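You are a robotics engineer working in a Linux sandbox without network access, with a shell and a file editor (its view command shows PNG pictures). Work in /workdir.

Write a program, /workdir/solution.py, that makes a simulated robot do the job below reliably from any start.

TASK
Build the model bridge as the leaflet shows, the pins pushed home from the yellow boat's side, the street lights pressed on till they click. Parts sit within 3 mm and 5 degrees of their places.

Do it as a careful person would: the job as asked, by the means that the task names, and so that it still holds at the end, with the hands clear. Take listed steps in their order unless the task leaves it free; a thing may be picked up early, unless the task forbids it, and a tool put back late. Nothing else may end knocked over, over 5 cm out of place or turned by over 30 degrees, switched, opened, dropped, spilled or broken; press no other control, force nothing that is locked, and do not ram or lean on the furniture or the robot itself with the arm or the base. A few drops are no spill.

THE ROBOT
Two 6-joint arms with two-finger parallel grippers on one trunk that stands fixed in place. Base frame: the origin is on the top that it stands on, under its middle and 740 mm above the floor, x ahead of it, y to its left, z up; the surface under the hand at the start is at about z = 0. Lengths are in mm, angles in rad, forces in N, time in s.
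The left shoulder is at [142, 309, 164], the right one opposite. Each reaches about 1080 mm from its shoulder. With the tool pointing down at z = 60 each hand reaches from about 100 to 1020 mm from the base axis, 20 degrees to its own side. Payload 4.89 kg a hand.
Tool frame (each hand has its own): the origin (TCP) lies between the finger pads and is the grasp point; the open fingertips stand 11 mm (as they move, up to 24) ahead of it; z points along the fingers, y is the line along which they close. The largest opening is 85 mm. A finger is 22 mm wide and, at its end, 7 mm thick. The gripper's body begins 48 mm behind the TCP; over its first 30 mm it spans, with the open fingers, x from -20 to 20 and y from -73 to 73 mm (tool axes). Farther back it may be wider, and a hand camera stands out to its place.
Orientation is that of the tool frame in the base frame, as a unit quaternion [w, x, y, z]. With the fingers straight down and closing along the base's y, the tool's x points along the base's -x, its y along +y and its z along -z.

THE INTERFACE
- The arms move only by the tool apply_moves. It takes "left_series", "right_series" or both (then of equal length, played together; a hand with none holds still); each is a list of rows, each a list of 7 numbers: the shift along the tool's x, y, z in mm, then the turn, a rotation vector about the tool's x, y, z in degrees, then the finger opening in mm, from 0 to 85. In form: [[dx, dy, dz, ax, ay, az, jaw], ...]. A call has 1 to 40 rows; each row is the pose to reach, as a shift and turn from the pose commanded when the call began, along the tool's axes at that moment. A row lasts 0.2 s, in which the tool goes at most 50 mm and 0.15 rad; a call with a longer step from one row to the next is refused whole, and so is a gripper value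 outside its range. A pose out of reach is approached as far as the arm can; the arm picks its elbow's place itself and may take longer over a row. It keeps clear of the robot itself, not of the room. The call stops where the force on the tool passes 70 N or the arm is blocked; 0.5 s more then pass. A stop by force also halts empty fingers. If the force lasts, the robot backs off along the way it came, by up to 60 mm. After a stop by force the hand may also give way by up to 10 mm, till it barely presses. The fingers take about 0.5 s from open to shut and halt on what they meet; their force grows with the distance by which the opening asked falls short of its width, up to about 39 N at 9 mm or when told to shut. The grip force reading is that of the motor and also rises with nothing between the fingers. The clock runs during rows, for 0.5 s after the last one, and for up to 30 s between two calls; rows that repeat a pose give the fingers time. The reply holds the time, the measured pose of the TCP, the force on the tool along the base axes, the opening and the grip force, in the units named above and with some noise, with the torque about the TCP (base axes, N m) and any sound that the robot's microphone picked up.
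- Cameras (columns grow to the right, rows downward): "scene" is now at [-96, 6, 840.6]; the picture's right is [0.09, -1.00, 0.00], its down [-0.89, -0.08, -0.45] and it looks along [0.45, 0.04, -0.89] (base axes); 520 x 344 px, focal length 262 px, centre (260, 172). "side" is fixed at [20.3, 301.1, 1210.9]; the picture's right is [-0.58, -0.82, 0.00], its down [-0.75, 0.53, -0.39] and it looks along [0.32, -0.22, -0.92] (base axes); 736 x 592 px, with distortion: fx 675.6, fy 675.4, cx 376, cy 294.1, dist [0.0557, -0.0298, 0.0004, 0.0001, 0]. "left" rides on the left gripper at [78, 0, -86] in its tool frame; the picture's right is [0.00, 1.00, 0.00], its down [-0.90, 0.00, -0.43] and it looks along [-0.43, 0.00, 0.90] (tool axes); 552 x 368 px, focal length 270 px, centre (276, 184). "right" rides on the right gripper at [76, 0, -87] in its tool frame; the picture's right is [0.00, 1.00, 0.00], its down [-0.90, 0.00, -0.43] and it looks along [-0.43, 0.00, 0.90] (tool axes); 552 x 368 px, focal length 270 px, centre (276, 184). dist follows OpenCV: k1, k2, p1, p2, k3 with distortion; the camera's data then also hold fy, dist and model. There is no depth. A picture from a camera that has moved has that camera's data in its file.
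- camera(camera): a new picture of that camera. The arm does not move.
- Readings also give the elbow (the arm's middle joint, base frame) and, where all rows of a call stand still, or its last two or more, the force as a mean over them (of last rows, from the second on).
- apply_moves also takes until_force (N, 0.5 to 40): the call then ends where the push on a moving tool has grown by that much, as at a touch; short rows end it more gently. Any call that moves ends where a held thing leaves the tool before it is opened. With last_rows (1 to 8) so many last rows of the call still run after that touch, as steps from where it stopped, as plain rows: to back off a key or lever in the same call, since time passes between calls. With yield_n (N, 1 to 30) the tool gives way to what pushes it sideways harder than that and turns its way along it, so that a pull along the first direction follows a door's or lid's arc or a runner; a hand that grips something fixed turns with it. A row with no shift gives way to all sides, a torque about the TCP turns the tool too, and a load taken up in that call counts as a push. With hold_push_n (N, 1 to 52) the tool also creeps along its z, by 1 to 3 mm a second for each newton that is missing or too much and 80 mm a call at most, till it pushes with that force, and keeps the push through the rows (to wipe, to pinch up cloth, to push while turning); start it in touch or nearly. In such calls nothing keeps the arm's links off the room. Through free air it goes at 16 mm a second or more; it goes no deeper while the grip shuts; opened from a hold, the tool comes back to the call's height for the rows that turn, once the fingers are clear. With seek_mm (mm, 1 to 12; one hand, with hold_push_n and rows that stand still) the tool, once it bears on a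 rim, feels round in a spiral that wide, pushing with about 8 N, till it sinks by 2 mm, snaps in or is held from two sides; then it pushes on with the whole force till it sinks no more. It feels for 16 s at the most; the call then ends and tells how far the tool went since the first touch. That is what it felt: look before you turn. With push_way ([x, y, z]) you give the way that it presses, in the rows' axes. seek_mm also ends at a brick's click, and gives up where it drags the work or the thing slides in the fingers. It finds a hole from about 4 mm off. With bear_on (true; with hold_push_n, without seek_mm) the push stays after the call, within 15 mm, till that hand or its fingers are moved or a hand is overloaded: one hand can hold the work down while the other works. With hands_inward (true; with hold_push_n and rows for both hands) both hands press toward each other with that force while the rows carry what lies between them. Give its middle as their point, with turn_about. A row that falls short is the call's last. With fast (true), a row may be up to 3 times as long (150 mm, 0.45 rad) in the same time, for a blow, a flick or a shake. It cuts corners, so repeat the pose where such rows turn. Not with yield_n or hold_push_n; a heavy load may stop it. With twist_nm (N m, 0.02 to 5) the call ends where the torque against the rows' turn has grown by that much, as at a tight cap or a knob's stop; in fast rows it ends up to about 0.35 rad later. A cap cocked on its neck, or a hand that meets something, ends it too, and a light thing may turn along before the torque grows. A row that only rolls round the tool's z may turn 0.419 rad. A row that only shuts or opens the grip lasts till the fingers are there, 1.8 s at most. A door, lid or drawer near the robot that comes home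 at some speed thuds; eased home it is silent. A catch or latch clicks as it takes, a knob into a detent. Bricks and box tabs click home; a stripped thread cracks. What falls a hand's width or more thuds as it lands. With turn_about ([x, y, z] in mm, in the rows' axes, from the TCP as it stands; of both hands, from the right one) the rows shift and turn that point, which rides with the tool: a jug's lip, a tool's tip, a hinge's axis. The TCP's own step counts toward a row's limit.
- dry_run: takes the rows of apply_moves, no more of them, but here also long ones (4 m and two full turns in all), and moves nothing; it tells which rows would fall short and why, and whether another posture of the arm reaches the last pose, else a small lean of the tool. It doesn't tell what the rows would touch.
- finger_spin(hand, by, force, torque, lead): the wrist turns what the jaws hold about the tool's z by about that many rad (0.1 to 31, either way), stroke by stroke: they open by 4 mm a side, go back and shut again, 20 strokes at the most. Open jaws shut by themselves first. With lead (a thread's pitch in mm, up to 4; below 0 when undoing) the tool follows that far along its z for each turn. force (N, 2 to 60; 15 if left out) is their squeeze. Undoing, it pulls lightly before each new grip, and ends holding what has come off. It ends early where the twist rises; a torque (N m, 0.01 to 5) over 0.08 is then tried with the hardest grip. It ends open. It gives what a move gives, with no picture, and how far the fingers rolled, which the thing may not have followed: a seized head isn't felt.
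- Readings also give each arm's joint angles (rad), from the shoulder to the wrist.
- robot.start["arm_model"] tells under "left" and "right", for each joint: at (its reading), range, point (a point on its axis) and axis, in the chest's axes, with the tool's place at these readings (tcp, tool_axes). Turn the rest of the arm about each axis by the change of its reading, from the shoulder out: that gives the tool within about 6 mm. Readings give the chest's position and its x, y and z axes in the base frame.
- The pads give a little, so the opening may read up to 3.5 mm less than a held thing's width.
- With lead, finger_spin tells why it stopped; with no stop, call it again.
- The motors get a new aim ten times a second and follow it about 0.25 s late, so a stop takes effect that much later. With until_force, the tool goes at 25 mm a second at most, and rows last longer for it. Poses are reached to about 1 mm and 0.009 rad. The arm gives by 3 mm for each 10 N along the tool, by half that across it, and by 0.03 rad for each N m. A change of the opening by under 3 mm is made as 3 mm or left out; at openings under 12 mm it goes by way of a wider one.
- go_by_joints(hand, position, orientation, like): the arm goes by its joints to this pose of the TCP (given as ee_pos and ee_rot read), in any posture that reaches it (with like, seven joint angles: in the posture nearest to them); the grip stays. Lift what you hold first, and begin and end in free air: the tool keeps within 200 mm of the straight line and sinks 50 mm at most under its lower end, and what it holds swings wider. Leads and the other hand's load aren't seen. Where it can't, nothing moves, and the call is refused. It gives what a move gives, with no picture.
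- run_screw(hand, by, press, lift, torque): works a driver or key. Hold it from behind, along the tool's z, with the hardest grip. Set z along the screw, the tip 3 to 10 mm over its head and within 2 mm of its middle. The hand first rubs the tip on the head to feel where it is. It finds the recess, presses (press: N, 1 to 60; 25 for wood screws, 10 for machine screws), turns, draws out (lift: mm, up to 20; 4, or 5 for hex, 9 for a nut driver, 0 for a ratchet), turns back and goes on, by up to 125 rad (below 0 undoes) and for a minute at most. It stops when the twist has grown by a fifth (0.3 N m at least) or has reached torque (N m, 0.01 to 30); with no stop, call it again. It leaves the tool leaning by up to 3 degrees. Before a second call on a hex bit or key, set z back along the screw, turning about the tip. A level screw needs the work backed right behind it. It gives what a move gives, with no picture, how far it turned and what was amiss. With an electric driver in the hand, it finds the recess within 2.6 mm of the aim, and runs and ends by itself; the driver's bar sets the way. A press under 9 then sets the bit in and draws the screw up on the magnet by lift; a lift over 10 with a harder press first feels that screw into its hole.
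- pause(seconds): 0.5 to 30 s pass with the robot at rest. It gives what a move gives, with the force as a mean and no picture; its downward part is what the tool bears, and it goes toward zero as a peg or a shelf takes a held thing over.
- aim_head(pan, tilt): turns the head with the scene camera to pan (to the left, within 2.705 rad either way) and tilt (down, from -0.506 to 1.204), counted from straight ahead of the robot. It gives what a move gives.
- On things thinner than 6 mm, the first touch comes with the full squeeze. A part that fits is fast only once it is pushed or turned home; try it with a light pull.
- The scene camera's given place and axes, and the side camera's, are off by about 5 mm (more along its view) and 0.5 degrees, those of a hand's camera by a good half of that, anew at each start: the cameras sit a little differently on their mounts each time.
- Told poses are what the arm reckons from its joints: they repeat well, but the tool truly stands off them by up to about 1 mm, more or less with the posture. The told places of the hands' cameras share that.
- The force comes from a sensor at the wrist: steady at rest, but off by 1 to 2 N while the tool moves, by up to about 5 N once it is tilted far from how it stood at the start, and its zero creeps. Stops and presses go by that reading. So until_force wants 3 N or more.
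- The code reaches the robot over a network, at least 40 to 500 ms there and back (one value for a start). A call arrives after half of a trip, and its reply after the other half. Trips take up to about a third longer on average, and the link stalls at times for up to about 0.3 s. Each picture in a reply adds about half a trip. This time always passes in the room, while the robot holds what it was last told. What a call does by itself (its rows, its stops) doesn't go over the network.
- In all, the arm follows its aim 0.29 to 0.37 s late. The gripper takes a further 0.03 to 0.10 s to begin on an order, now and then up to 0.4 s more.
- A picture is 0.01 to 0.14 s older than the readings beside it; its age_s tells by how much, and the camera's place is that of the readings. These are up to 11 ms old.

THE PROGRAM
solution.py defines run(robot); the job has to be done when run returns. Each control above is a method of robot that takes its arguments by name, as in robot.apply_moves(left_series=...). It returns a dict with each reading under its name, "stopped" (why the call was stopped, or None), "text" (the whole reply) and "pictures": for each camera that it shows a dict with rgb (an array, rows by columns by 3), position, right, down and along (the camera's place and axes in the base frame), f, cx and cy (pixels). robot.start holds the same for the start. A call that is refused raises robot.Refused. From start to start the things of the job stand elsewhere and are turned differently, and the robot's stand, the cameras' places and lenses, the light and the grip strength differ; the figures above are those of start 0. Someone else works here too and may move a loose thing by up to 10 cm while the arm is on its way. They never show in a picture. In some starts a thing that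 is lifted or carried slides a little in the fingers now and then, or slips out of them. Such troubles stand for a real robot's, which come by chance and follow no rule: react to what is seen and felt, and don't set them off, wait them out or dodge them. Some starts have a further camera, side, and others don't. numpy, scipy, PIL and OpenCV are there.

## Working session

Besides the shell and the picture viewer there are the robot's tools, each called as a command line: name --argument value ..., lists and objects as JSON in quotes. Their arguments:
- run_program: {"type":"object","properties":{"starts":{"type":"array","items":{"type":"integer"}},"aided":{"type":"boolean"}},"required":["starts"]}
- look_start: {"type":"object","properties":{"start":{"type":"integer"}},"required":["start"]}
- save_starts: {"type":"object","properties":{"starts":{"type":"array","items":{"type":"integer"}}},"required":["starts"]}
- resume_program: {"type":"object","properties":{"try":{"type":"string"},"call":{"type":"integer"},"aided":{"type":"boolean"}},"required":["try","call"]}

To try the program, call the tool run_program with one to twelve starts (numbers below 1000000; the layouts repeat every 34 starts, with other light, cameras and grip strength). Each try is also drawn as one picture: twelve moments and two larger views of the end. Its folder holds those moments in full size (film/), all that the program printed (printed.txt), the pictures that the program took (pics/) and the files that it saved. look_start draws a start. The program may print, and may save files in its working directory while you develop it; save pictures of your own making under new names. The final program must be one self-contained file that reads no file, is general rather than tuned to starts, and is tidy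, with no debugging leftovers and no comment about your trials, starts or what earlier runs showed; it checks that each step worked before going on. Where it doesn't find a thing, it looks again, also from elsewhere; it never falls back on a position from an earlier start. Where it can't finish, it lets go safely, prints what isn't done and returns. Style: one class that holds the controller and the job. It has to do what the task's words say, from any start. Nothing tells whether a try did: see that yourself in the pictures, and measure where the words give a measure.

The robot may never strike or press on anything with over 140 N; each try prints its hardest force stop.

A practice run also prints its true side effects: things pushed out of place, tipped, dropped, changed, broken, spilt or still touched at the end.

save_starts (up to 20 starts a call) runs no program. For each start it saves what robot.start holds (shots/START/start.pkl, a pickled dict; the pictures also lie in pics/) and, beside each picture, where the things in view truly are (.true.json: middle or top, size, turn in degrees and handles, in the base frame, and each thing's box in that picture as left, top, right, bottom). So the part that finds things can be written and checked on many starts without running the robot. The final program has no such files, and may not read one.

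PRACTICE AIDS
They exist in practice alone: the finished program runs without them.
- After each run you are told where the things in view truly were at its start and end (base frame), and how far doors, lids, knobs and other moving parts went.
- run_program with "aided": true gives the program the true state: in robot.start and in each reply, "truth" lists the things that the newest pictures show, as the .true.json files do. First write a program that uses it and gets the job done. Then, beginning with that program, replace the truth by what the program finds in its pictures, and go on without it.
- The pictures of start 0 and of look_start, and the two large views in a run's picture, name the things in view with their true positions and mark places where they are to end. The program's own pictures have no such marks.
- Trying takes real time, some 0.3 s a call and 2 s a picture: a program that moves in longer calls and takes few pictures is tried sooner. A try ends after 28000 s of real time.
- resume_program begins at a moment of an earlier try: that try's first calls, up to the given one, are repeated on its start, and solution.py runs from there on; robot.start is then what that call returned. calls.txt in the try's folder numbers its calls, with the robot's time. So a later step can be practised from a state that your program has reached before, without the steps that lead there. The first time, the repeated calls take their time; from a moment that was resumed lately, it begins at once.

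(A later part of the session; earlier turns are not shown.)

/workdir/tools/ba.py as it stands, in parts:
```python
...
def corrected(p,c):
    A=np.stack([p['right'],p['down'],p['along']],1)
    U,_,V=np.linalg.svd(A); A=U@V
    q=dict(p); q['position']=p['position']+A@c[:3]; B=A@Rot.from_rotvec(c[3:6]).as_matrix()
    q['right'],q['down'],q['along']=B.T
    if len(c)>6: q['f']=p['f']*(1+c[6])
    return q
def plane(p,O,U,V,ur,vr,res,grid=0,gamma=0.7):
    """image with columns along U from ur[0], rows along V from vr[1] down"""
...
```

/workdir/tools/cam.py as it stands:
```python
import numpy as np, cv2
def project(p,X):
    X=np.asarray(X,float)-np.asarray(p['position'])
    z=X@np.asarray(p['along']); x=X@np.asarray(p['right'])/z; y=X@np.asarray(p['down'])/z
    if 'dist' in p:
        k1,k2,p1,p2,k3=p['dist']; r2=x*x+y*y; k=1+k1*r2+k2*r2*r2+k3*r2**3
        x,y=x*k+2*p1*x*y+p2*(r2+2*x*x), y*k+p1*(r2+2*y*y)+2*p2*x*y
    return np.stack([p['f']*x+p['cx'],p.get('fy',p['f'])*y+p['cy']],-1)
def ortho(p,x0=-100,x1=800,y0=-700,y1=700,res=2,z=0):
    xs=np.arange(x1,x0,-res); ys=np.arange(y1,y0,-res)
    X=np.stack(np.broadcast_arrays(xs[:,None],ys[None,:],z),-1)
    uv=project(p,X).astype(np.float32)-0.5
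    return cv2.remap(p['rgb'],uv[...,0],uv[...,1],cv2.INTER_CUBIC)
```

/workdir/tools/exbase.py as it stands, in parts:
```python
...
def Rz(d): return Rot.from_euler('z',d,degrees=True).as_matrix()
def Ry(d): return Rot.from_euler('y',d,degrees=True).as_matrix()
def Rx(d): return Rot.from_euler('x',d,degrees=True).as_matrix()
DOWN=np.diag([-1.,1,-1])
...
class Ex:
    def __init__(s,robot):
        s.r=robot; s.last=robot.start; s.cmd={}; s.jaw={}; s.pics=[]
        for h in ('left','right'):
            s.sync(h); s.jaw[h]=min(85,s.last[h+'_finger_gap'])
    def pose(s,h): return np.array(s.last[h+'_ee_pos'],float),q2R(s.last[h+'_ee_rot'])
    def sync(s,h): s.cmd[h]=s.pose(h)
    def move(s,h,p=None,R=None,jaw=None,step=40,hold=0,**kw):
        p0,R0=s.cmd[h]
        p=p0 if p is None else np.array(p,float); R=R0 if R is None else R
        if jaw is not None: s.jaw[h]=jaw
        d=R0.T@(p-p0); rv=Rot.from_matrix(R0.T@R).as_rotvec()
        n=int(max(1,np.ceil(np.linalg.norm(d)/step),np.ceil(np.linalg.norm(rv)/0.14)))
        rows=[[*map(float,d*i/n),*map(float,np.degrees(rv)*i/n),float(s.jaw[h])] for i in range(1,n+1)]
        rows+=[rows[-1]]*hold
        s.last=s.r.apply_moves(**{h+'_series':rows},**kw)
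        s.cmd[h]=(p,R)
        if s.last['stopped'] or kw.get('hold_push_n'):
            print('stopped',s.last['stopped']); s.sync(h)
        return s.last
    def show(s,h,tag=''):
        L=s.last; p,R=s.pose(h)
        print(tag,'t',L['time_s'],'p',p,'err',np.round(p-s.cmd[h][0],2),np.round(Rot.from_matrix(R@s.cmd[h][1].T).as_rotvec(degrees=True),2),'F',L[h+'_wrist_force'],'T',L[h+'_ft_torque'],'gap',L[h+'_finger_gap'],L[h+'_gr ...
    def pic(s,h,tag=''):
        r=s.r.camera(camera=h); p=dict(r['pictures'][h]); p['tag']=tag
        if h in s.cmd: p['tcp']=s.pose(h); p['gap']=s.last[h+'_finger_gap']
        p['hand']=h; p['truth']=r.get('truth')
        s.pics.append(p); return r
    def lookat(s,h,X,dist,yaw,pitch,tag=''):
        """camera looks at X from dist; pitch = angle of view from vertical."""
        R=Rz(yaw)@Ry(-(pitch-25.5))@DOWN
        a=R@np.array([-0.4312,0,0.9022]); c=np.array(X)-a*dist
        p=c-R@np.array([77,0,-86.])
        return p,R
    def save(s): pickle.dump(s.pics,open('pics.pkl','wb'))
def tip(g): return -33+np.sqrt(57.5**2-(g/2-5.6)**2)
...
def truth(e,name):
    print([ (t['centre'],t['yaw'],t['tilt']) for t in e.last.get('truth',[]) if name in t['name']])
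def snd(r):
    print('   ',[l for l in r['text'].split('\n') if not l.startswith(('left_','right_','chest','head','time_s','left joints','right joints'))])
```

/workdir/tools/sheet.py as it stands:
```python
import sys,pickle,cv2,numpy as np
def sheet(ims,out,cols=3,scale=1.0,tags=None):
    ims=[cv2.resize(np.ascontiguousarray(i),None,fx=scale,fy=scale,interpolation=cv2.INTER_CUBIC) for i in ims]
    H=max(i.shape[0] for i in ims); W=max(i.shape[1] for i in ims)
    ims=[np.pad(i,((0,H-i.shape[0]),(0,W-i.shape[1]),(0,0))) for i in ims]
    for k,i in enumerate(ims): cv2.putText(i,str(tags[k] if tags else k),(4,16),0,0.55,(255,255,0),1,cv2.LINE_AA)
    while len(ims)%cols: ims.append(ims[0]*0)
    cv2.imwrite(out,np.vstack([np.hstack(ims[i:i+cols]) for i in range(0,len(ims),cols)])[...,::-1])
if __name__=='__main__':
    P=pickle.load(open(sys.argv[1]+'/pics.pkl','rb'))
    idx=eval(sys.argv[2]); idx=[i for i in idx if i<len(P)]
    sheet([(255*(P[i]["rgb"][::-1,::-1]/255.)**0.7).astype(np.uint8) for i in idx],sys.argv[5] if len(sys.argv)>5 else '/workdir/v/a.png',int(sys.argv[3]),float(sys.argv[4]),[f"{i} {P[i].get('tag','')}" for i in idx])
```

```bash
cd /workdir && d=$(ls -d runs/* | tail -1); cat $d/printed.txt | sed 's/  */ /g; s/ {}//; s/no clear posture reaches the last pose from here/NCP/; s/hand would fall short//'
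```

```text
arr t 3.0 p [299.7 199.9 150.5] err [-0.3 -0.1 0.5] [0.23 0. 0. ] F [0.6, -0.3, 0.2] T [0.03, 0.1, -0.01] gap 50.4 0.1
170 -83 left : row 1, 2 (row 1: the arm would meet the robot's body; short by 31.0 mm and 0.279 rad; NCP; it does with the tool turned by [0.157, 0.209, 0.0] rad about the base axes)
170 40 left : row 1, 2 (row 1: the arm would meet the robot's body; short by 25.0 mm and 0.105 rad; NCP; it does with the tool turned by [0.175, -0.192, 0.0] rad about the base axes)
170 97 left : row 1, 2 (row 1: the arm would meet the robot's body; short by 34.0 mm and 0.349 rad; NCP; it does with the tool turned by [0.157, 0.209, 0.0] rad about the base axes)
185 -83 left : row 1, 2 (row 1: the arm would meet the robot's body; short by 18.0 mm and 0.175 rad; NCP; it does with the tool turned by [0.157, 0.209, 0.0] rad about the base axes)
185 40 left : row 1, 2 (row 1: the arm would meet the robot's body; short by 6.0 mm and 0.035 rad; NCP; it does with the tool turned by [0.017, 0.262, 0.0] rad about the base axes)
185 97 left : row 1, 2 (row 1: the arm would meet the robot's body; short by 18.0 mm and 0.209 rad; NCP; it does with the tool turned by [0.157, 0.209, 0.0] rad about the base axes)
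200 -83 left : row 1, 2 (row 1: the arm would meet the robot's body; short by 3.0 mm and 0.035 rad; NCP; it does with the tool turned by [-0.035, 0.262, 0.0] rad about the base axes)
200 40 left : row 2 (row 2: the arm would meet the robot's body; short by 40.0 mm and 0.0 rad; NCP; it does with the tool turned by [0.017, 0.262, 0.0] rad about the base axes)
200 97 left : row 1, 2 (row 1: the arm would meet the robot's body; short by 4.0 mm and 0.052 rad; NCP; it does with the tool turned by [0.035, -0.262, 0.0] rad about the base axes)
215 -83 left : row 2 (row 2: the arm would meet the robot's body; short by 31.0 mm and 0.0 rad; NCP; it does with the tool turned by [-0.035, 0.262, 0.0] rad about the base axes)
215 40 left : row 2 (row 2: the arm would meet the robot's body; short by 31.0 mm and 0.0 rad; NCP; it does with the tool turned by [0.017, 0.262, 0.0] rad about the base axes)
215 97 left : row 2 (row 2: the arm would meet the robot's body; short by 31.0 mm and 0.0 rad; NCP; it does with the tool turned by [0.035, -0.262, 0.0] rad about the base axes)
 ["left hand out of reach, approached as far as the arm can: row 10 (row 10: the arm would meet the robot's body; short by 15.0 mm and 0.14 rad)"]
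 t 8.4 p [195.2 277.4 149.6] err [ 23.2 -17.6 -0.4] [ 0.17 -0.15 15.17] F [0.1, -0.2, -0.5] T [0.03, 0.01, -0.01] gap 50.4 0.0
[0.068, -0.955, 0.0, 2.571, 1.618, 1.574, -1.117]
 t 16.8 p [249.6 801. 247.9] err [-0.4 1. -2.1] [-0.44 0.21 -0.23] F [0.1, 0.3, -0.4] T [-0.04, 0.01, 0.0] gap 50.4 0.0
[-1.428, -0.178, 0.0, 1.984, 1.799, 1.573, -0.733]
arr t 20.2 p [ 2.991e+02 -2.000e-01 2.501e+02] err [-0.9 -0.2 0.1] [-0.06 0.1 0.26] F [0.1, -0.4, 0.1] T [0.05, -0.01, -0.03] gap 50.0 0.1
(172, 295) 7 right : row 2, 3 (row 2: the arm would meet the other arm; short by 127.0 mm and 0.0 rad; NCP; it does with the tool turned by [0.524, 0.07, 0.0] rad about the base axes)
(172, 295) 97 right : row 2, 3 (row 2: the arm would meet the other arm; short by 120.0 mm and 0.0 rad; NCP; it does with the tool turned by [0.262, 0.035, 0.0] rad about the base axes)
(172, 295) 187 right : row 2, 3 (row 2: the arm would meet the other arm; short by 127.0 mm and 0.0 rad; NCP; it does with the tool turned by [0.524, 0.07, 0.0] rad about the base axes)
(200, 330) 7 right : row 1, 2, 3 (row 1: the arm would meet the other arm; short by 43.0 mm and 0.122 rad; NCP)
(200, 330) 97 right : row 1, 2, 3 (row 1: the arm would meet the other arm; short by 28.0 mm and 0.052 rad; NCP)
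(200, 330) 187 right : row 1, 2, 3 (row 1: the arm would meet the other arm; short by 25.0 mm and 0.157 rad; NCP)
(150, 250) 7 right : row 2, 3 (row 2: the arm would meet the other arm; short by 111.0 mm and 0.0 rad; another posture of the arm reaches the last pose)
(150, 250) 97 every row is in reach
(150, 250) 187 right : row 2, 3 (row 2: the arm would meet the other arm; short by 111.0 mm and 0.0 rad; another posture of the arm reaches the last pose)
(100, 200) 7 every row is in reach
(100, 200) 97 every row is in reach
(100, 200) 187 every row is in reach
(60, 150) 7 every row is in reach
(60, 150) 97 every row is in reach
(60, 150) 187 every row is in reach
(80, 0) 7 right : row 3 (row 3: the arm would meet the robot's body; short by 115.0 mm and 0.0 rad; NCP; it does with the tool turned by [-0.035, 0.262, 0.0] rad about the base axes)
(80, 0) 97 right : row 3 (row 3: the arm would meet the robot's body; short by 45.0 mm and 0.0 rad; NCP)
(80, 0) 187 every row is in reach
(100, 0) 7 right : row 3 (row 3: the arm would meet the robot's body; short by 37.0 mm and 0.0 rad; NCP; it does with the tool turned by [-0.209, 0.157, 0.0] rad about the base axes)
(100, 0) 97 every row is in reach
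(100, 0) 187 every row is in reach
(120, 0) 7 every row is in reach
(120, 0) 97 every row is in reach
(120, 0) 187 every row is in reach
(210, 440) 7 right : row 1, 2, 3 (row 1: the arm would meet the other arm; short by 158.0 mm and 0.332 rad; NCP)
(210, 440) 97 right : row 1, 2, 3 (row 1: the arm would meet the other arm; short by 145.0 mm and 0.209 rad; NCP)
(210, 440) 187 right : row 1, 2, 3 (row 1: the arm would meet the other arm; short by 127.0 mm and 0.628 rad; NCP)
(200, 520) 7 right : row 1, 2, 3 (row 1: the arm would meet the other arm; short by 238.0 mm and 0.419 rad; NCP)
(200, 520) 97 right : row 1, 2, 3 (row 1: the arm would meet the other arm; short by 229.0 mm and 0.279 rad; NCP)
(200, 520) 187 right : row 1, 2, 3 (row 1: the arm would meet the other arm; short by 228.0 mm and 0.96 rad; NCP)
 
```

```bash
cd /workdir && python3 - <<'E'
s=open('tools/exbase.py').read()
s=s.replace("print('stopped',s.last['stopped']); s.sync(h)","s.sync(h)\n        if 'out of reach' in s.last['text']: snd(s.last); s.sync(h)")
s=s.replace("print('   ',[l for l in r['text'].split('\\n') if not l.startswith(('left_','right_','chest','head','time_s','left joints','right joints'))])","L=[l.replace(\"the force on the tool changed by as much as was asked; the commanded pose now lies on the row's line, as far along as the tool got\",'touch') for l in r['text'].split('\\n') if not l.startswith(('left_','right_','chest','head','time_s','left joints','right joints'))]\n    if L: print('   ',L)")
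s=s.replace("print(tag,'t',L['time_s'],'p',p,'err',np.round(p-s.cmd[h][0],2),np.round(Rot.from_matrix(R@s.cmd[h][1].T).as_rotvec(degrees=True),2),'F',L[h+'_wrist_force'],'T',L[h+'_ft_torque'],","print(tag,p,'err',np.round(p-s.cmd[h][0],1),'F',L[h+'_wrist_force'],")
s+='''
np.set_printoptions(suppress=True)
def pp(e,h,name,c,yaw,tilt,w,depth,c2,yaw2,ins,H=170,way=(0,0,-1),F=6,push=3,op=16):
    """c: point in the part which lies depth behind the fingertips"""
    R=Rz(yaw)@Ry(-tilt)@DOWN; t2=tilt
    if isinstance(yaw2,tuple): yaw2,t2=yaw2
    R2=Rz(yaw2)@Ry(-t2)@DOWN; way=np.array(way,float)
    p=np.array(c)-R[:,2]*(tip(w)-depth); p2=np.array(c2)-R2[:,2]*(tip(w)-depth)
    print('==',name,np.round(p2,1))
    e.move(h,[*p[:2],H],R,jaw=w+op); e.move(h,p,hold=3)
    e.move(h,jaw=0,hold=3); e.show(h,'grip'); p2=p2+R2@R.T@(e.pose(h)[0]-p)*[1,1,1]
    e.move(h,[*p[:2],H]); q=p2-way*ins
    e.move(h,[*q[:2],H],R2); e.move(h,q,hold=3); e.show(h,'above'); e.pic(h,name+' above')
    snd(e.move(h,p2+way*5,step=3,until_force=F)); print('   left',np.round(e.pose(h)[0]-p2,1))
    snd(e.move(h,e.cmd[h][0]+way*push,step=1,hold=2)); e.show(h,'push'); print('   left',np.round(e.pose(h)[0]-p2,1))
    e.move(h,e.cmd[h][0]-way*max(0,(e.cmd[h][0]-e.pose(h)[0])@way-0.5))
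    snd(e.move(h,jaw=w+op,hold=2))
    if way[0]: e.move(h,e.cmd[h][0]-way*25)
    e.move(h,[*e.cmd[h][0][:2],H]); e.last=dict(e.last,truth=e.pic(h,name+' done')['truth']); truth(e,name)
'''
open('tools/exbase.py','w').write(s)
E
cat tools/exbase.py > solution.py; cat >> solution.py <<'E'
def run(robot):
    e=Ex(robot); h='left'
    pp(e,h,'pier',[357,526,18],-26,0,32,12,[315,110,34],0,18)
    pp(e,h,'pier',[172,295,18],97,35,32,10,[315,-80,34],0,18)
    pp(e,h,'deck',[453,53,9],-94,0,50,6,[315,15,51],-90,18)
    pp(e,h,'truss',[495,338,88],-92,0,8,18,[315+30,15,16+21+80],-90,28,H=230)
    pp(e,h,'truss',[447,340,88],-92,0,8,18,[315-30,15,16+21+80],-90,28,H=230)
    e.move(h,[400,500,250],DOWN)
    h='right'
    u=np.array([np.cos(np.radians(-73)),np.sin(np.radians(-73))])
    pp(e,h,'pin',[*([404,-292]-u*39),9.5],-73,26,18,1.5,[315-33-12.5,15,51],(0,30),80,way=(1,0,0),F=10,push=3)
    pp(e,h,'brace',[496,-334,9],102,0,14,6,[315,15,16+99+9],0,16)
    pp(e,h,'ramp',[450+15*np.cos(np.radians(75)),-166+15*np.sin(np.radians(75)),20],75,0,50,9,[315.4,15-162+15,36],90,50)
    pp(e,h,'light',[448,-461,40],0,25,6.4,14,[315-56,15-172,56],0,18,F=5,push=10,op=26)
    e.save()
    print(' '*2500)
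E
```

```text
(no output)
```

run_program --starts '[0]' --aided true

```text
start 0: the program ran to its end; ended at 213 s after 119 calls; force stops 0; side effects: none; picture: runs/007_start0/film.png
truly, at the start (base frame, mm): grey pier middle [172.0, 295.0, 24.0], turned -173.0 degrees; grey pier middle [357.0, 526.0, 24.0], turned -116.0 degrees; black road deck middle [453.0, 53.0, 9.0], turned -94.0 degrees; red truss middle [495.0, 338.0, 52.0], turned -92.0 degrees; red truss middle [447.0, 340.0, 52.0], turned -92.0 degrees; yellow-headed pin middle [157.0, -111.0, 7.0], turned 54.0 degrees; yellow-headed pin middle [404.0, -292.0, 7.0], turned -163.0 degrees; yellow-headed pin middle [329.0, -449.0, 7.0], turned -136.0 degrees; white cross brace middle [135.0, -220.0, 9.0], turned -120.0 degrees; white cross brace middle [496.0, -334.0, 9.0], turned 12.0 degrees; white cross brace middle [619.0, -453.0, 9.0], turned 155.0 degrees; black ramp middle [450.0, -166.0, 22.0], turned -105.0 degrees; black ramp middle [625.0, -274.0, 22.0], turned -10.0 degrees; green street light middle [357.0, 345.0, 44.0], turned 75.0 degrees; green street light middle [294.0, 319.0, 44.0], turned 50.0 degrees; green street light middle [448.0, -461.0, 44.0], turned 72.0 degrees
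truly, at the end (base frame, mm): grey pier middle [320.0, -80.0, 40.0], turned 90.0 degrees; grey pier middle [320.0, 110.0, 40.0], turned -90.0 degrees; black road deck middle [320.0, 15.0, 51.0], turned -90.0 degrees; red truss middle [349.0, 16.0, 80.0], turned -90.0 degrees; red truss middle [291.0, 16.0, 80.0], turned -90.0 degrees; yellow-headed pin middle [127.0, 3.0, 7.0], turned 142.0 degrees; yellow-headed pin middle [313.0, 16.0, 51.0], turned -90.0 degrees; yellow-headed pin middle [329.0, -449.0, 7.0], turned -136.0 degrees; white cross brace middle [135.0, -220.0, 9.0], turned -120.0 degrees; white cross brace middle [314.0, 16.0, 128.0], turned -91.0 degrees; white cross brace middle [619.0, -453.0, 9.0], turned 155.0 degrees; black ramp middle [325.0, -152.0, 52.0], turned -74.0 degrees; black ramp middle [625.0, -274.0, 22.0], turned -10.0 degrees; green street light middle [357.0, 345.0, 44.0], turned 75.0 degrees; green street light middle [294.0, 319.0, 44.0], turned 50.0 degrees; green street light middle [196.0, -174.0, 10.0], turned -87.0 degrees
```

```bash
cd /workdir; d=$(ls -d runs/* | tail -1); cat $d/printed.txt | sed 's/  */ /g; s/ {}//' ; python3 tools/sheet.py $d "[2,4,6,8,9,10,11,12,13,14,15,16]" 4 0.9
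```

```text
== pier [315. 110. 45.6]
grip [356.8 525.8 29.8] err [-0.2 -0.2 0.2] F [-0.2, 0.3, 0.1] gap 32.0 38.7
above [316. 110. 63.9] err [1.1 0.3 0.1] F [-0.1, 0.5, -0.6] gap 32.0 38.3
 ['stopped in row 5 (left hand): touch']
 left [ 0.7 0.3 11.2]
push [315.5 110.1 55. ] err [-0.1 0.1 1. ] F [-0.2, 0.6, -1.0] gap 32.0 38.4
 left [0.6 0.4 9.2]
[([172.0, 295.0, 24.0], -173.0, 0), ([315.0, 110.0, 40.0], -90.0, 0)]
== pier [307.2 -80. 45.1]
grip [172.7 287.2 29.7] err [-0.2 -0.1 0.6] F [-1.1, -0.8, -0.2] gap 32.0 38.2
above [307. -80. 64.2] err [-0.2 -0.3 0.5] F [1.1, 0.7, -0.7] gap 32.0 37.7
 ['stopped in row 8 (left hand): touch']
 left [-0.1 -0.2 0.7]
push [307.2 -80.1 46.1] err [ 0.1 -0.2 2.7] F [0.9, 2.9, 7.2] gap 32.0 37.6
 left [ 0. -0.4 0.4]
[([315.0, -80.0, 40.0], 90.0, 0), ([315.0, 110.0, 40.0], -90.0, 0)]
== deck [315. 15. 66.1]
grip [452.9 53.2 24.7] err [-0.1 0.2 0.6] F [0.3, 0.3, 0.9] gap 50.0 38.2
above [315. 14.9 85. ] err [ 0.1 -0.3 0.3] F [0.2, -0.4, -1.0] gap 50.0 38.4
 ['stopped in row 8 (left hand): touch']
 left [ 0.1 -0.1 -0.2]
push [315.1 15.1 66.5] err [0.1 0. 3. ] F [-1.6, 2.0, 9.6] gap 50.0 38.7
 left [ 0.2 -0.1 -0.2]
[([315.0, 15.0, 51.0], -90.0, 0)]
== truss [345. 15. 123.5]
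grip [494.1 338.3 94.2] err [-0.9 0.3 -0.3] F [0.3, -0.5, 0.4] gap 7.6 39.0
above [343.8 15.3 151.7] err [-0.3 0. 0.5] F [0.2, 0.7, -0.8] gap 7.6 38.9
 ['stopped in row 4 (left hand): touch']
 left [-0.4 -0.1 23.2]
push [343.9 15.3 143.2] err [ 0.2 0.1 -0.2] F [0.8, -0.1, -0.5] gap 7.6 38.5
 left [-0.2 0. 20. ]
[([345.0, 15.0, 80.0], -90.0, 0), ([446.0, 340.0, 52.0], -92.0, 0)]
== truss [285. 15. 123.5]
grip [445.5 341.2 96. ] err [-1.5 1.2 1.5] F [0.6, -0.3, -0.4] gap 7.6 38.7
above [284. 16.3 153.1] err [0.5 0.2 0.1] F [-0.1, -0.2, -0.8] gap 7.6 38.7
 ['stopped in row 11 (left hand): touch']
 left [ 0.5 -0.1 -1.3]
push [284.2 16. 123.7] err [0.2 0. 3. ] F [1.6, 1.6, 7.8] gap 7.6 38.3
 left [ 0.7 -0.1 -1.3]
[([344.0, 15.0, 80.0], -90.0, 0), ([285.0, 15.0, 80.0], -90.0, 0)]
== pin [258.1 15. 70.8]
grip [ 389.4 -245.2 29.7] err [-0.3 -0.1 -0.4] F [0.4, 0.1, -0.7] gap 18.0 39.2
above [177.8 14.8 70.7] err [-0.3 0.1 0.2] F [0.4, -0.9, -0.1] gap 18.0 38.9
 left [ 2.7 -0.2 -0.1]
push [263.6 14.6 70.8] err [-2.5 -0.1 0.3] F [-7.2, -1.1, 1.1] gap 18.0 38.5
 left [ 5.5 -0.1 0.3]
[([157.0, -111.0, 7.0], 54.0, 4), ([314.0, 15.0, 51.0], -90.0, 0), ([329.0, -449.0, 7.0], -136.0, 4)]
== brace [315. 15. 142.5]
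grip [ 495.4 -333.7 27.8] err [-0.6 0.3 0.3] F [0.1, 0.4, 0.8] gap 14.0 38.5
above [314.4 15.3 159. ] err [-1. -0.2 0.2] F [-0.1, -0.1, 0.2] gap 14.0 39.1
 ['stopped in row 7 (right hand): touch']
 left [-0.6 -0.2 3.9]
push [315. 15.4 146.6] err [0.2 0.1 2.9] F [-0.4, -1.5, 8.6] gap 14.0 38.9
 left [-0.4 -0.1 3.8]
[([135.0, -220.0, 9.0], -120.0, 0), ([314.0, 15.0, 128.0], -90.0, 0), ([619.0, -453.0, 9.0], 155.0, 0)]
== ramp [ 315.4 -132. 48.1]
grip [ 453.3 -151.6 32.1] err [-0.6 -0.1 -0. ] F [0.0, -0.3, 0.0] gap 50.0 38.6
above [ 314.4 -134.3 101. ] err [-0.5 -2.1 2.9] F [0.5, -6.2, 8.3] gap 50.0 38.5
 ['stopped in row 5 (right hand): touch']
 left [ 0. -1.5 46.7]
push [ 315.3 -133. 93.8] err [0.4 0.7 2. ] F [0.2, -3.4, 3.2] gap 50.0 38.6
 left [ 0.4 -0.8 45.7]
[([325.0, -152.0, 52.0], -74.0, 37), ([625.0, -274.0, 22.0], -10.0, 0)]
== light [ 254.6 -157. 65.5]
grip [ 442.5 -459.7 50. ] err [-1.1 1.3 0.5] F [0.6, -0.1, -0.5] gap 12.0 36.7
above [ 253.4 -155. 84.6] err [-0.1 0.7 0.6] F [-0.1, -0.4, 0.0] gap 11.6 36.9
 ['stopped in row 5 (right hand): touch']
 left [-0.1 1.6 11. ]
push [ 253.4 -153.7 76.7] err [0. 0.4 9.7] F [-3.9, -2.0, 24.7] gap 6.8 38.4
 left [-0.1 2. 10.7]
[([357.0, 345.0, 44.0], 75.0, 0), ([294.0, 319.0, 44.0], 50.0, 0), ([196.0, -174.0, 10.0], -87.0, 91)]
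 
```

View /workdir/v/a.png

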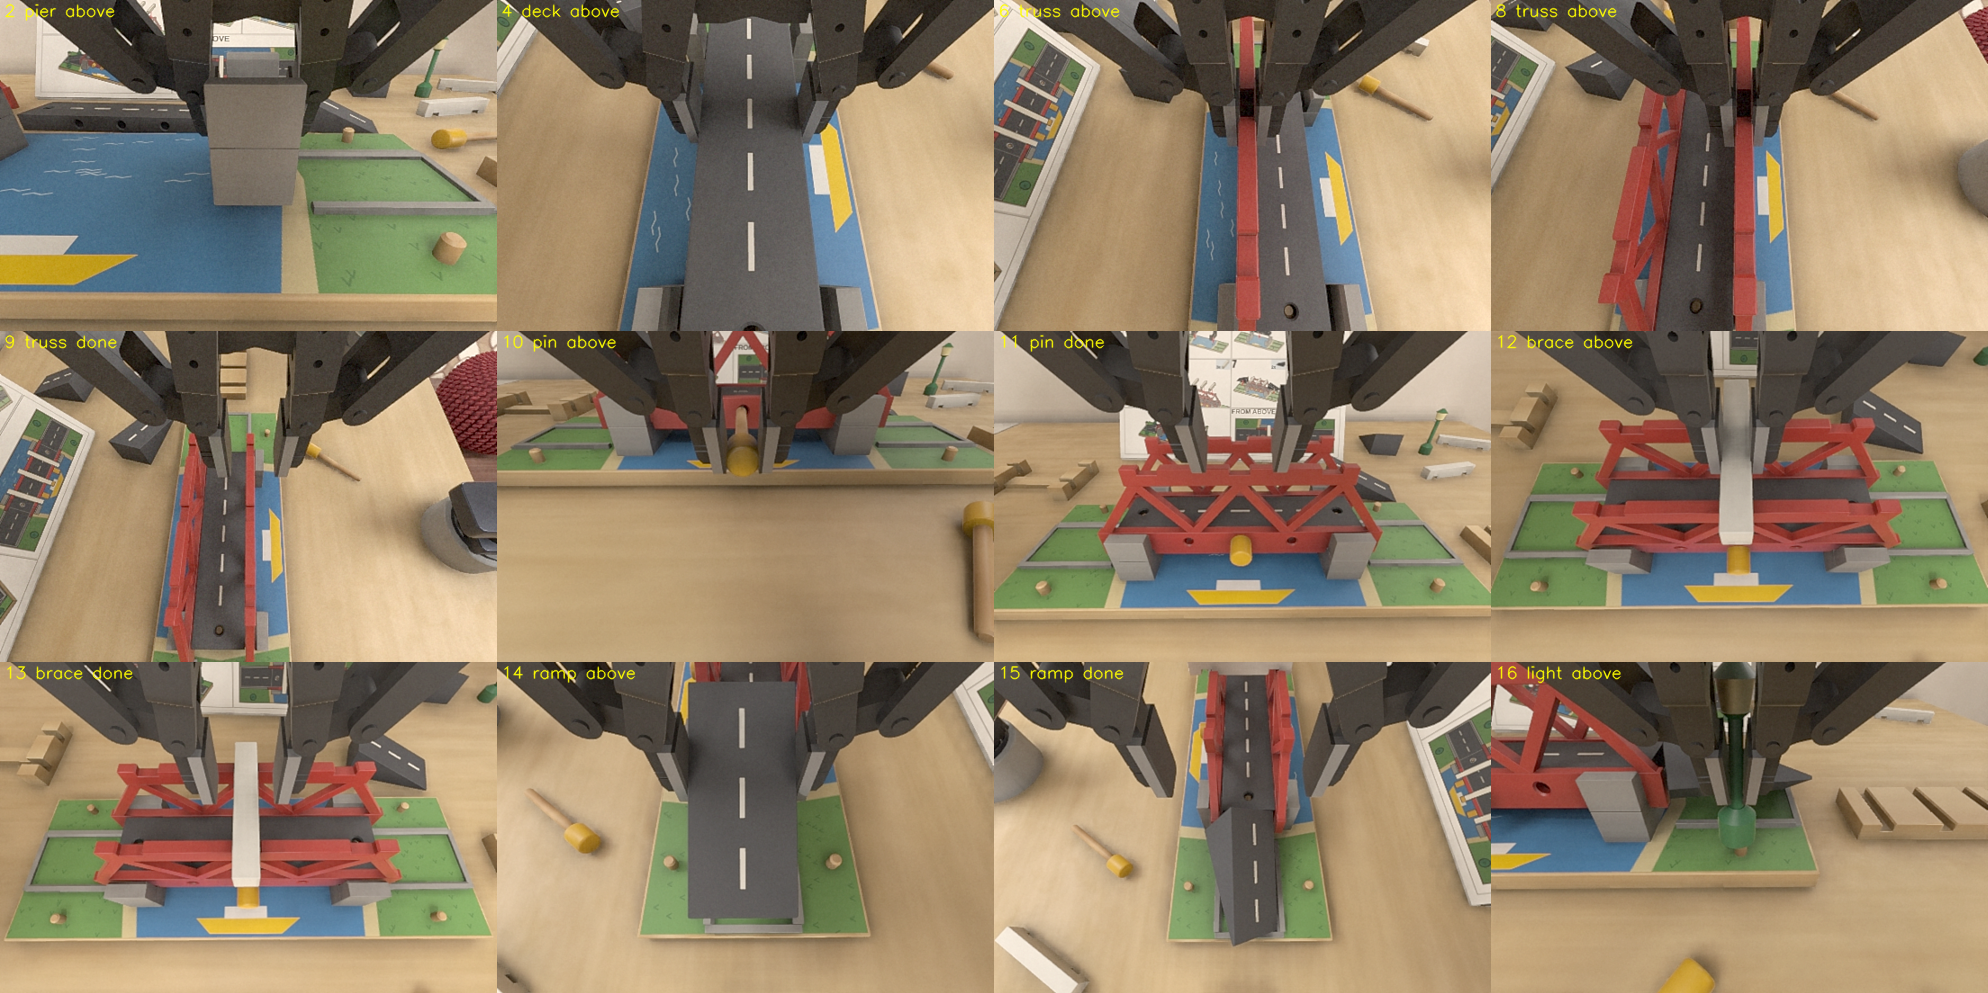

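```bash
cd /workdir && cat > tools/kin.py <<'E'
import numpy as np
def ik(h,p,R):
    s=1 if h=='right' else -1; B=np.array([60,-420*s,164.])
    z=R[:,2]; W=p-242*z-B; r=np.hypot(*W[:2])
    if r<140: return None
    ph=np.arctan2(W[1],W[0])-s*np.arcsin(134/r); e=np.array([np.cos(ph),np.sin(ph),0]); n=np.array([-e[1],e[0],0])
    w=np.cross(z,n); w/=np.linalg.norm(w); V=W-100*w; a,b=V@e,V[2]
    c=(a*a+b*b-425**2-392**2)/(2*425*392)
    if abs(c)>1: return None
    q3=np.arccos(c); q2=np.arctan2(a,b)-np.arctan2(392*np.sin(q3),425+392*c)
    q4=q2+q3-np.arctan2(-w[2],w@e); q5=np.arccos(s*z@n); q6=s*np.arctan2(np.cross(-w,R[:,0])@z,-w@R[:,0])
    return np.array([s*ph,q2,q3,q4,q5,q6])
E
cat tools/exbase.py tools/kin.py > solution.py; cat >> solution.py <<'E'
import re
def dry(e,h,way):
    p0,R0=e.cmd[h]; rows=[]
    for p,R in way:
        rows.append([*map(float,R0.T@(np.array(p)-p0)),*map(float,Rot.from_matrix(R0.T@R).as_rotvec(degrees=True)),40.])
    r=e.r.dry_run(**{h+'_series':rows}); return r['text']
def run(robot):
    e=Ex(robot)
    for h in ('left','right'): print(ik(h,*e.pose(h)),e.last[h+'_joint angles'])
    e.move('left',[330,200,250],DOWN,jaw=10)
    p,R=e.lookat('right',[330,200,330],260,90,90); e.move('right',[330,-250,400],R); e.move('right',p,R,hold=4); e.show('right')
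    for h in ('left','right'): print(ik(h,*e.pose(h)),e.last[h+'_joint angles'])
    e.pic('right','side')
    for j in (10,50,85):
        e.move('left',R=Rz(-90)@DOWN,jaw=j,hold=5); e.pic('right','front')
    e.move('left',R=DOWN);e.move('left',R=Rz(90)@DOWN,jaw=25,hold=5); e.pic('right','front')
    e.save()
    e.move('right',[330,-250,400]); e.move('right',[400,-420,250],DOWN); e.move('right',[300,-750,300],DOWN)
    e.move('left',[330,250,200],DOWN,jaw=40); h='left'
    rng=np.random.default_rng(0); data=[]; t=time.time()
    for k in range(260):
        post=k>=180
        lo=np.array([100,-100,25,-130,-50,-30]); hi=np.array([270,70,200,130,50,30])
        if post: lo=np.array([60,-150,25,-200,-40,-20]); hi=np.array([200,200,260,90,40,20])
        def mk(x):
            p=np.array([60+x[0]*np.cos(np.radians(x[1])),420+x[0]*np.sin(np.radians(x[1])),x[2]]) if not post else x[:3].copy()
            return p,Rz(x[3])@Ry(-x[4])@Rx(x[5])@DOWN
        while True:
            x=rng.uniform(lo,hi); q=ik(h,*mk(x))
            if q is not None and q[2]<2.85 and abs(q[5])<2.9 and q[1]>-1.6 and abs(q[4]-1.57)<1.1: break
        x0=np.array([319,-32,200,0,0,0.]) if not post else np.array([330,250,200,0,0,0.])
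        x1=x.copy(); x1[0]=x0[0]
        way=[mk(x0+(x1-x0)*a) for a in np.linspace(0,1,7)[1:]]+[mk(x1+(x-x1)*a) for a in np.linspace(0,1,31)[1:]]
        data.append((way,dry(e,h,way)))
    print(time.time()-t)
    pickle.dump(data,open('dry.pkl','wb'))
    print(' '*2500)
E
```

```text
(no output)
```

run_program --starts '[0]' --aided true

```text
start 0: the program ran to its end; ended at 96 s after 277 calls; force stops 0; side effects: none; picture: runs/008_start0/film.png
truly, at the start (base frame, mm): grey pier middle [172.0, 295.0, 24.0], turned -173.0 degrees; grey pier middle [357.0, 526.0, 24.0], turned -116.0 degrees; black road deck middle [453.0, 53.0, 9.0], turned -94.0 degrees; red truss middle [495.0, 338.0, 52.0], turned -92.0 degrees; red truss middle [447.0, 340.0, 52.0], turned -92.0 degrees; yellow-headed pin middle [157.0, -111.0, 7.0], turned 54.0 degrees; yellow-headed pin middle [404.0, -292.0, 7.0], turned -163.0 degrees; yellow-headed pin middle [329.0, -449.0, 7.0], turned -136.0 degrees; white cross brace middle [135.0, -220.0, 9.0], turned -120.0 degrees; white cross brace middle [496.0, -334.0, 9.0], turned 12.0 degrees; white cross brace middle [619.0, -453.0, 9.0], turned 155.0 degrees; black ramp middle [450.0, -166.0, 22.0], turned -105.0 degrees; black ramp middle [625.0, -274.0, 22.0], turned -10.0 degrees; green street light middle [357.0, 345.0, 44.0], turned 75.0 degrees; green street light middle [294.0, 319.0, 44.0], turned 50.0 degrees; green street light middle [448.0, -461.0, 44.0], turned 72.0 degrees
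truly, at the end (base frame, mm): grey pier middle [172.0, 295.0, 24.0], turned -173.0 degrees; grey pier middle [357.0, 526.0, 24.0], turned -116.0 degrees; black road deck middle [453.0, 53.0, 9.0], turned -94.0 degrees; red truss middle [495.0, 338.0, 52.0], turned -92.0 degrees; red truss middle [447.0, 340.0, 52.0], turned -92.0 degrees; yellow-headed pin middle [157.0, -111.0, 7.0], turned 54.0 degrees; yellow-headed pin middle [404.0, -292.0, 7.0], turned -163.0 degrees; yellow-headed pin middle [329.0, -449.0, 7.0], turned -136.0 degrees; white cross brace middle [135.0, -220.0, 9.0], turned -120.0 degrees; white cross brace middle [496.0, -334.0, 9.0], turned 12.0 degrees; white cross brace middle [619.0, -453.0, 9.0], turned 155.0 degrees; black ramp middle [450.0, -166.0, 22.0], turned -105.0 degrees; black ramp middle [625.0, -274.0, 22.0], turned -10.0 degrees; green street light middle [357.0, 345.0, 44.0], turned 75.0 degrees; green street light middle [294.0, 319.0, 44.0], turned 50.0 degrees; green street light middle [448.0, -461.0, 44.0], turned 72.0 degrees
```

```bash
cd /workdir; d=$(ls -d runs/* | tail -1); cat $d/printed.txt | sed 's/  */ /g; s/ {}//' ; cat > /tmp/m.py <<E
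import sys; sys.path.insert(0,'/workdir/tools')
from ba import *; from sheet import sheet
P=pickle.load(open('/workdir/$d/pics.pkl','rb')); C,z=pickle.load(open('cal0.pkl','rb'))
Q=[corrected(p,C[p['hand']]) for p in P]
ims=[plane(Q[0],[330,200,250],[-1,0,0],[0,0,1],(-60,130),(-30,170),0.29,10,0.5)]+[plane(Q[i],[330,200,250],[1,0,0],[0,0,1],(-95,95),(-30,170),0.29,10,0.5) for i in (1,2,3)]+[plane(Q[4],[330,200-85,250],[1,0,0],[0,0,1],(-95,95),(-30,170),0.29,10,0.5)]
sheet(ims,'v/a.png',3)
E
python3 /tmp/m.py
```

```text
[-0.63576576 -0.29647116 1.83782111 1.54134995 1.57079633 -0.63576576] [-0.635, -0.297, 0.0, 1.836, 1.541, 1.571, -0.635]
[-0.27914268 -0.22096584 1.82703028 1.6066155 1.57271891 -0.27914321] [-0.279, -0.222, 0.0, 1.827, 1.606, 1.573, -0.281]
 [329.3 50.6 362.2] err [-0.7 -0.2 -0.1] F [-0.6, -0.4, 2.2] gap 85.2 0.0
[ 0.28706804 -0.39975181 2.13364084 1.73445723 1.56887874 0.28906858] [0.288, -0.4, 0.0, 2.133, 1.733, 1.569, 0.29]
[ 0.38103507 -0.20281575 2.23918141 2.70270827 0.57790789 -0.8174587 ] [0.38, -0.202, 0.0, 2.239, 2.702, 0.578, -0.819]
123.2209780216217
 
```

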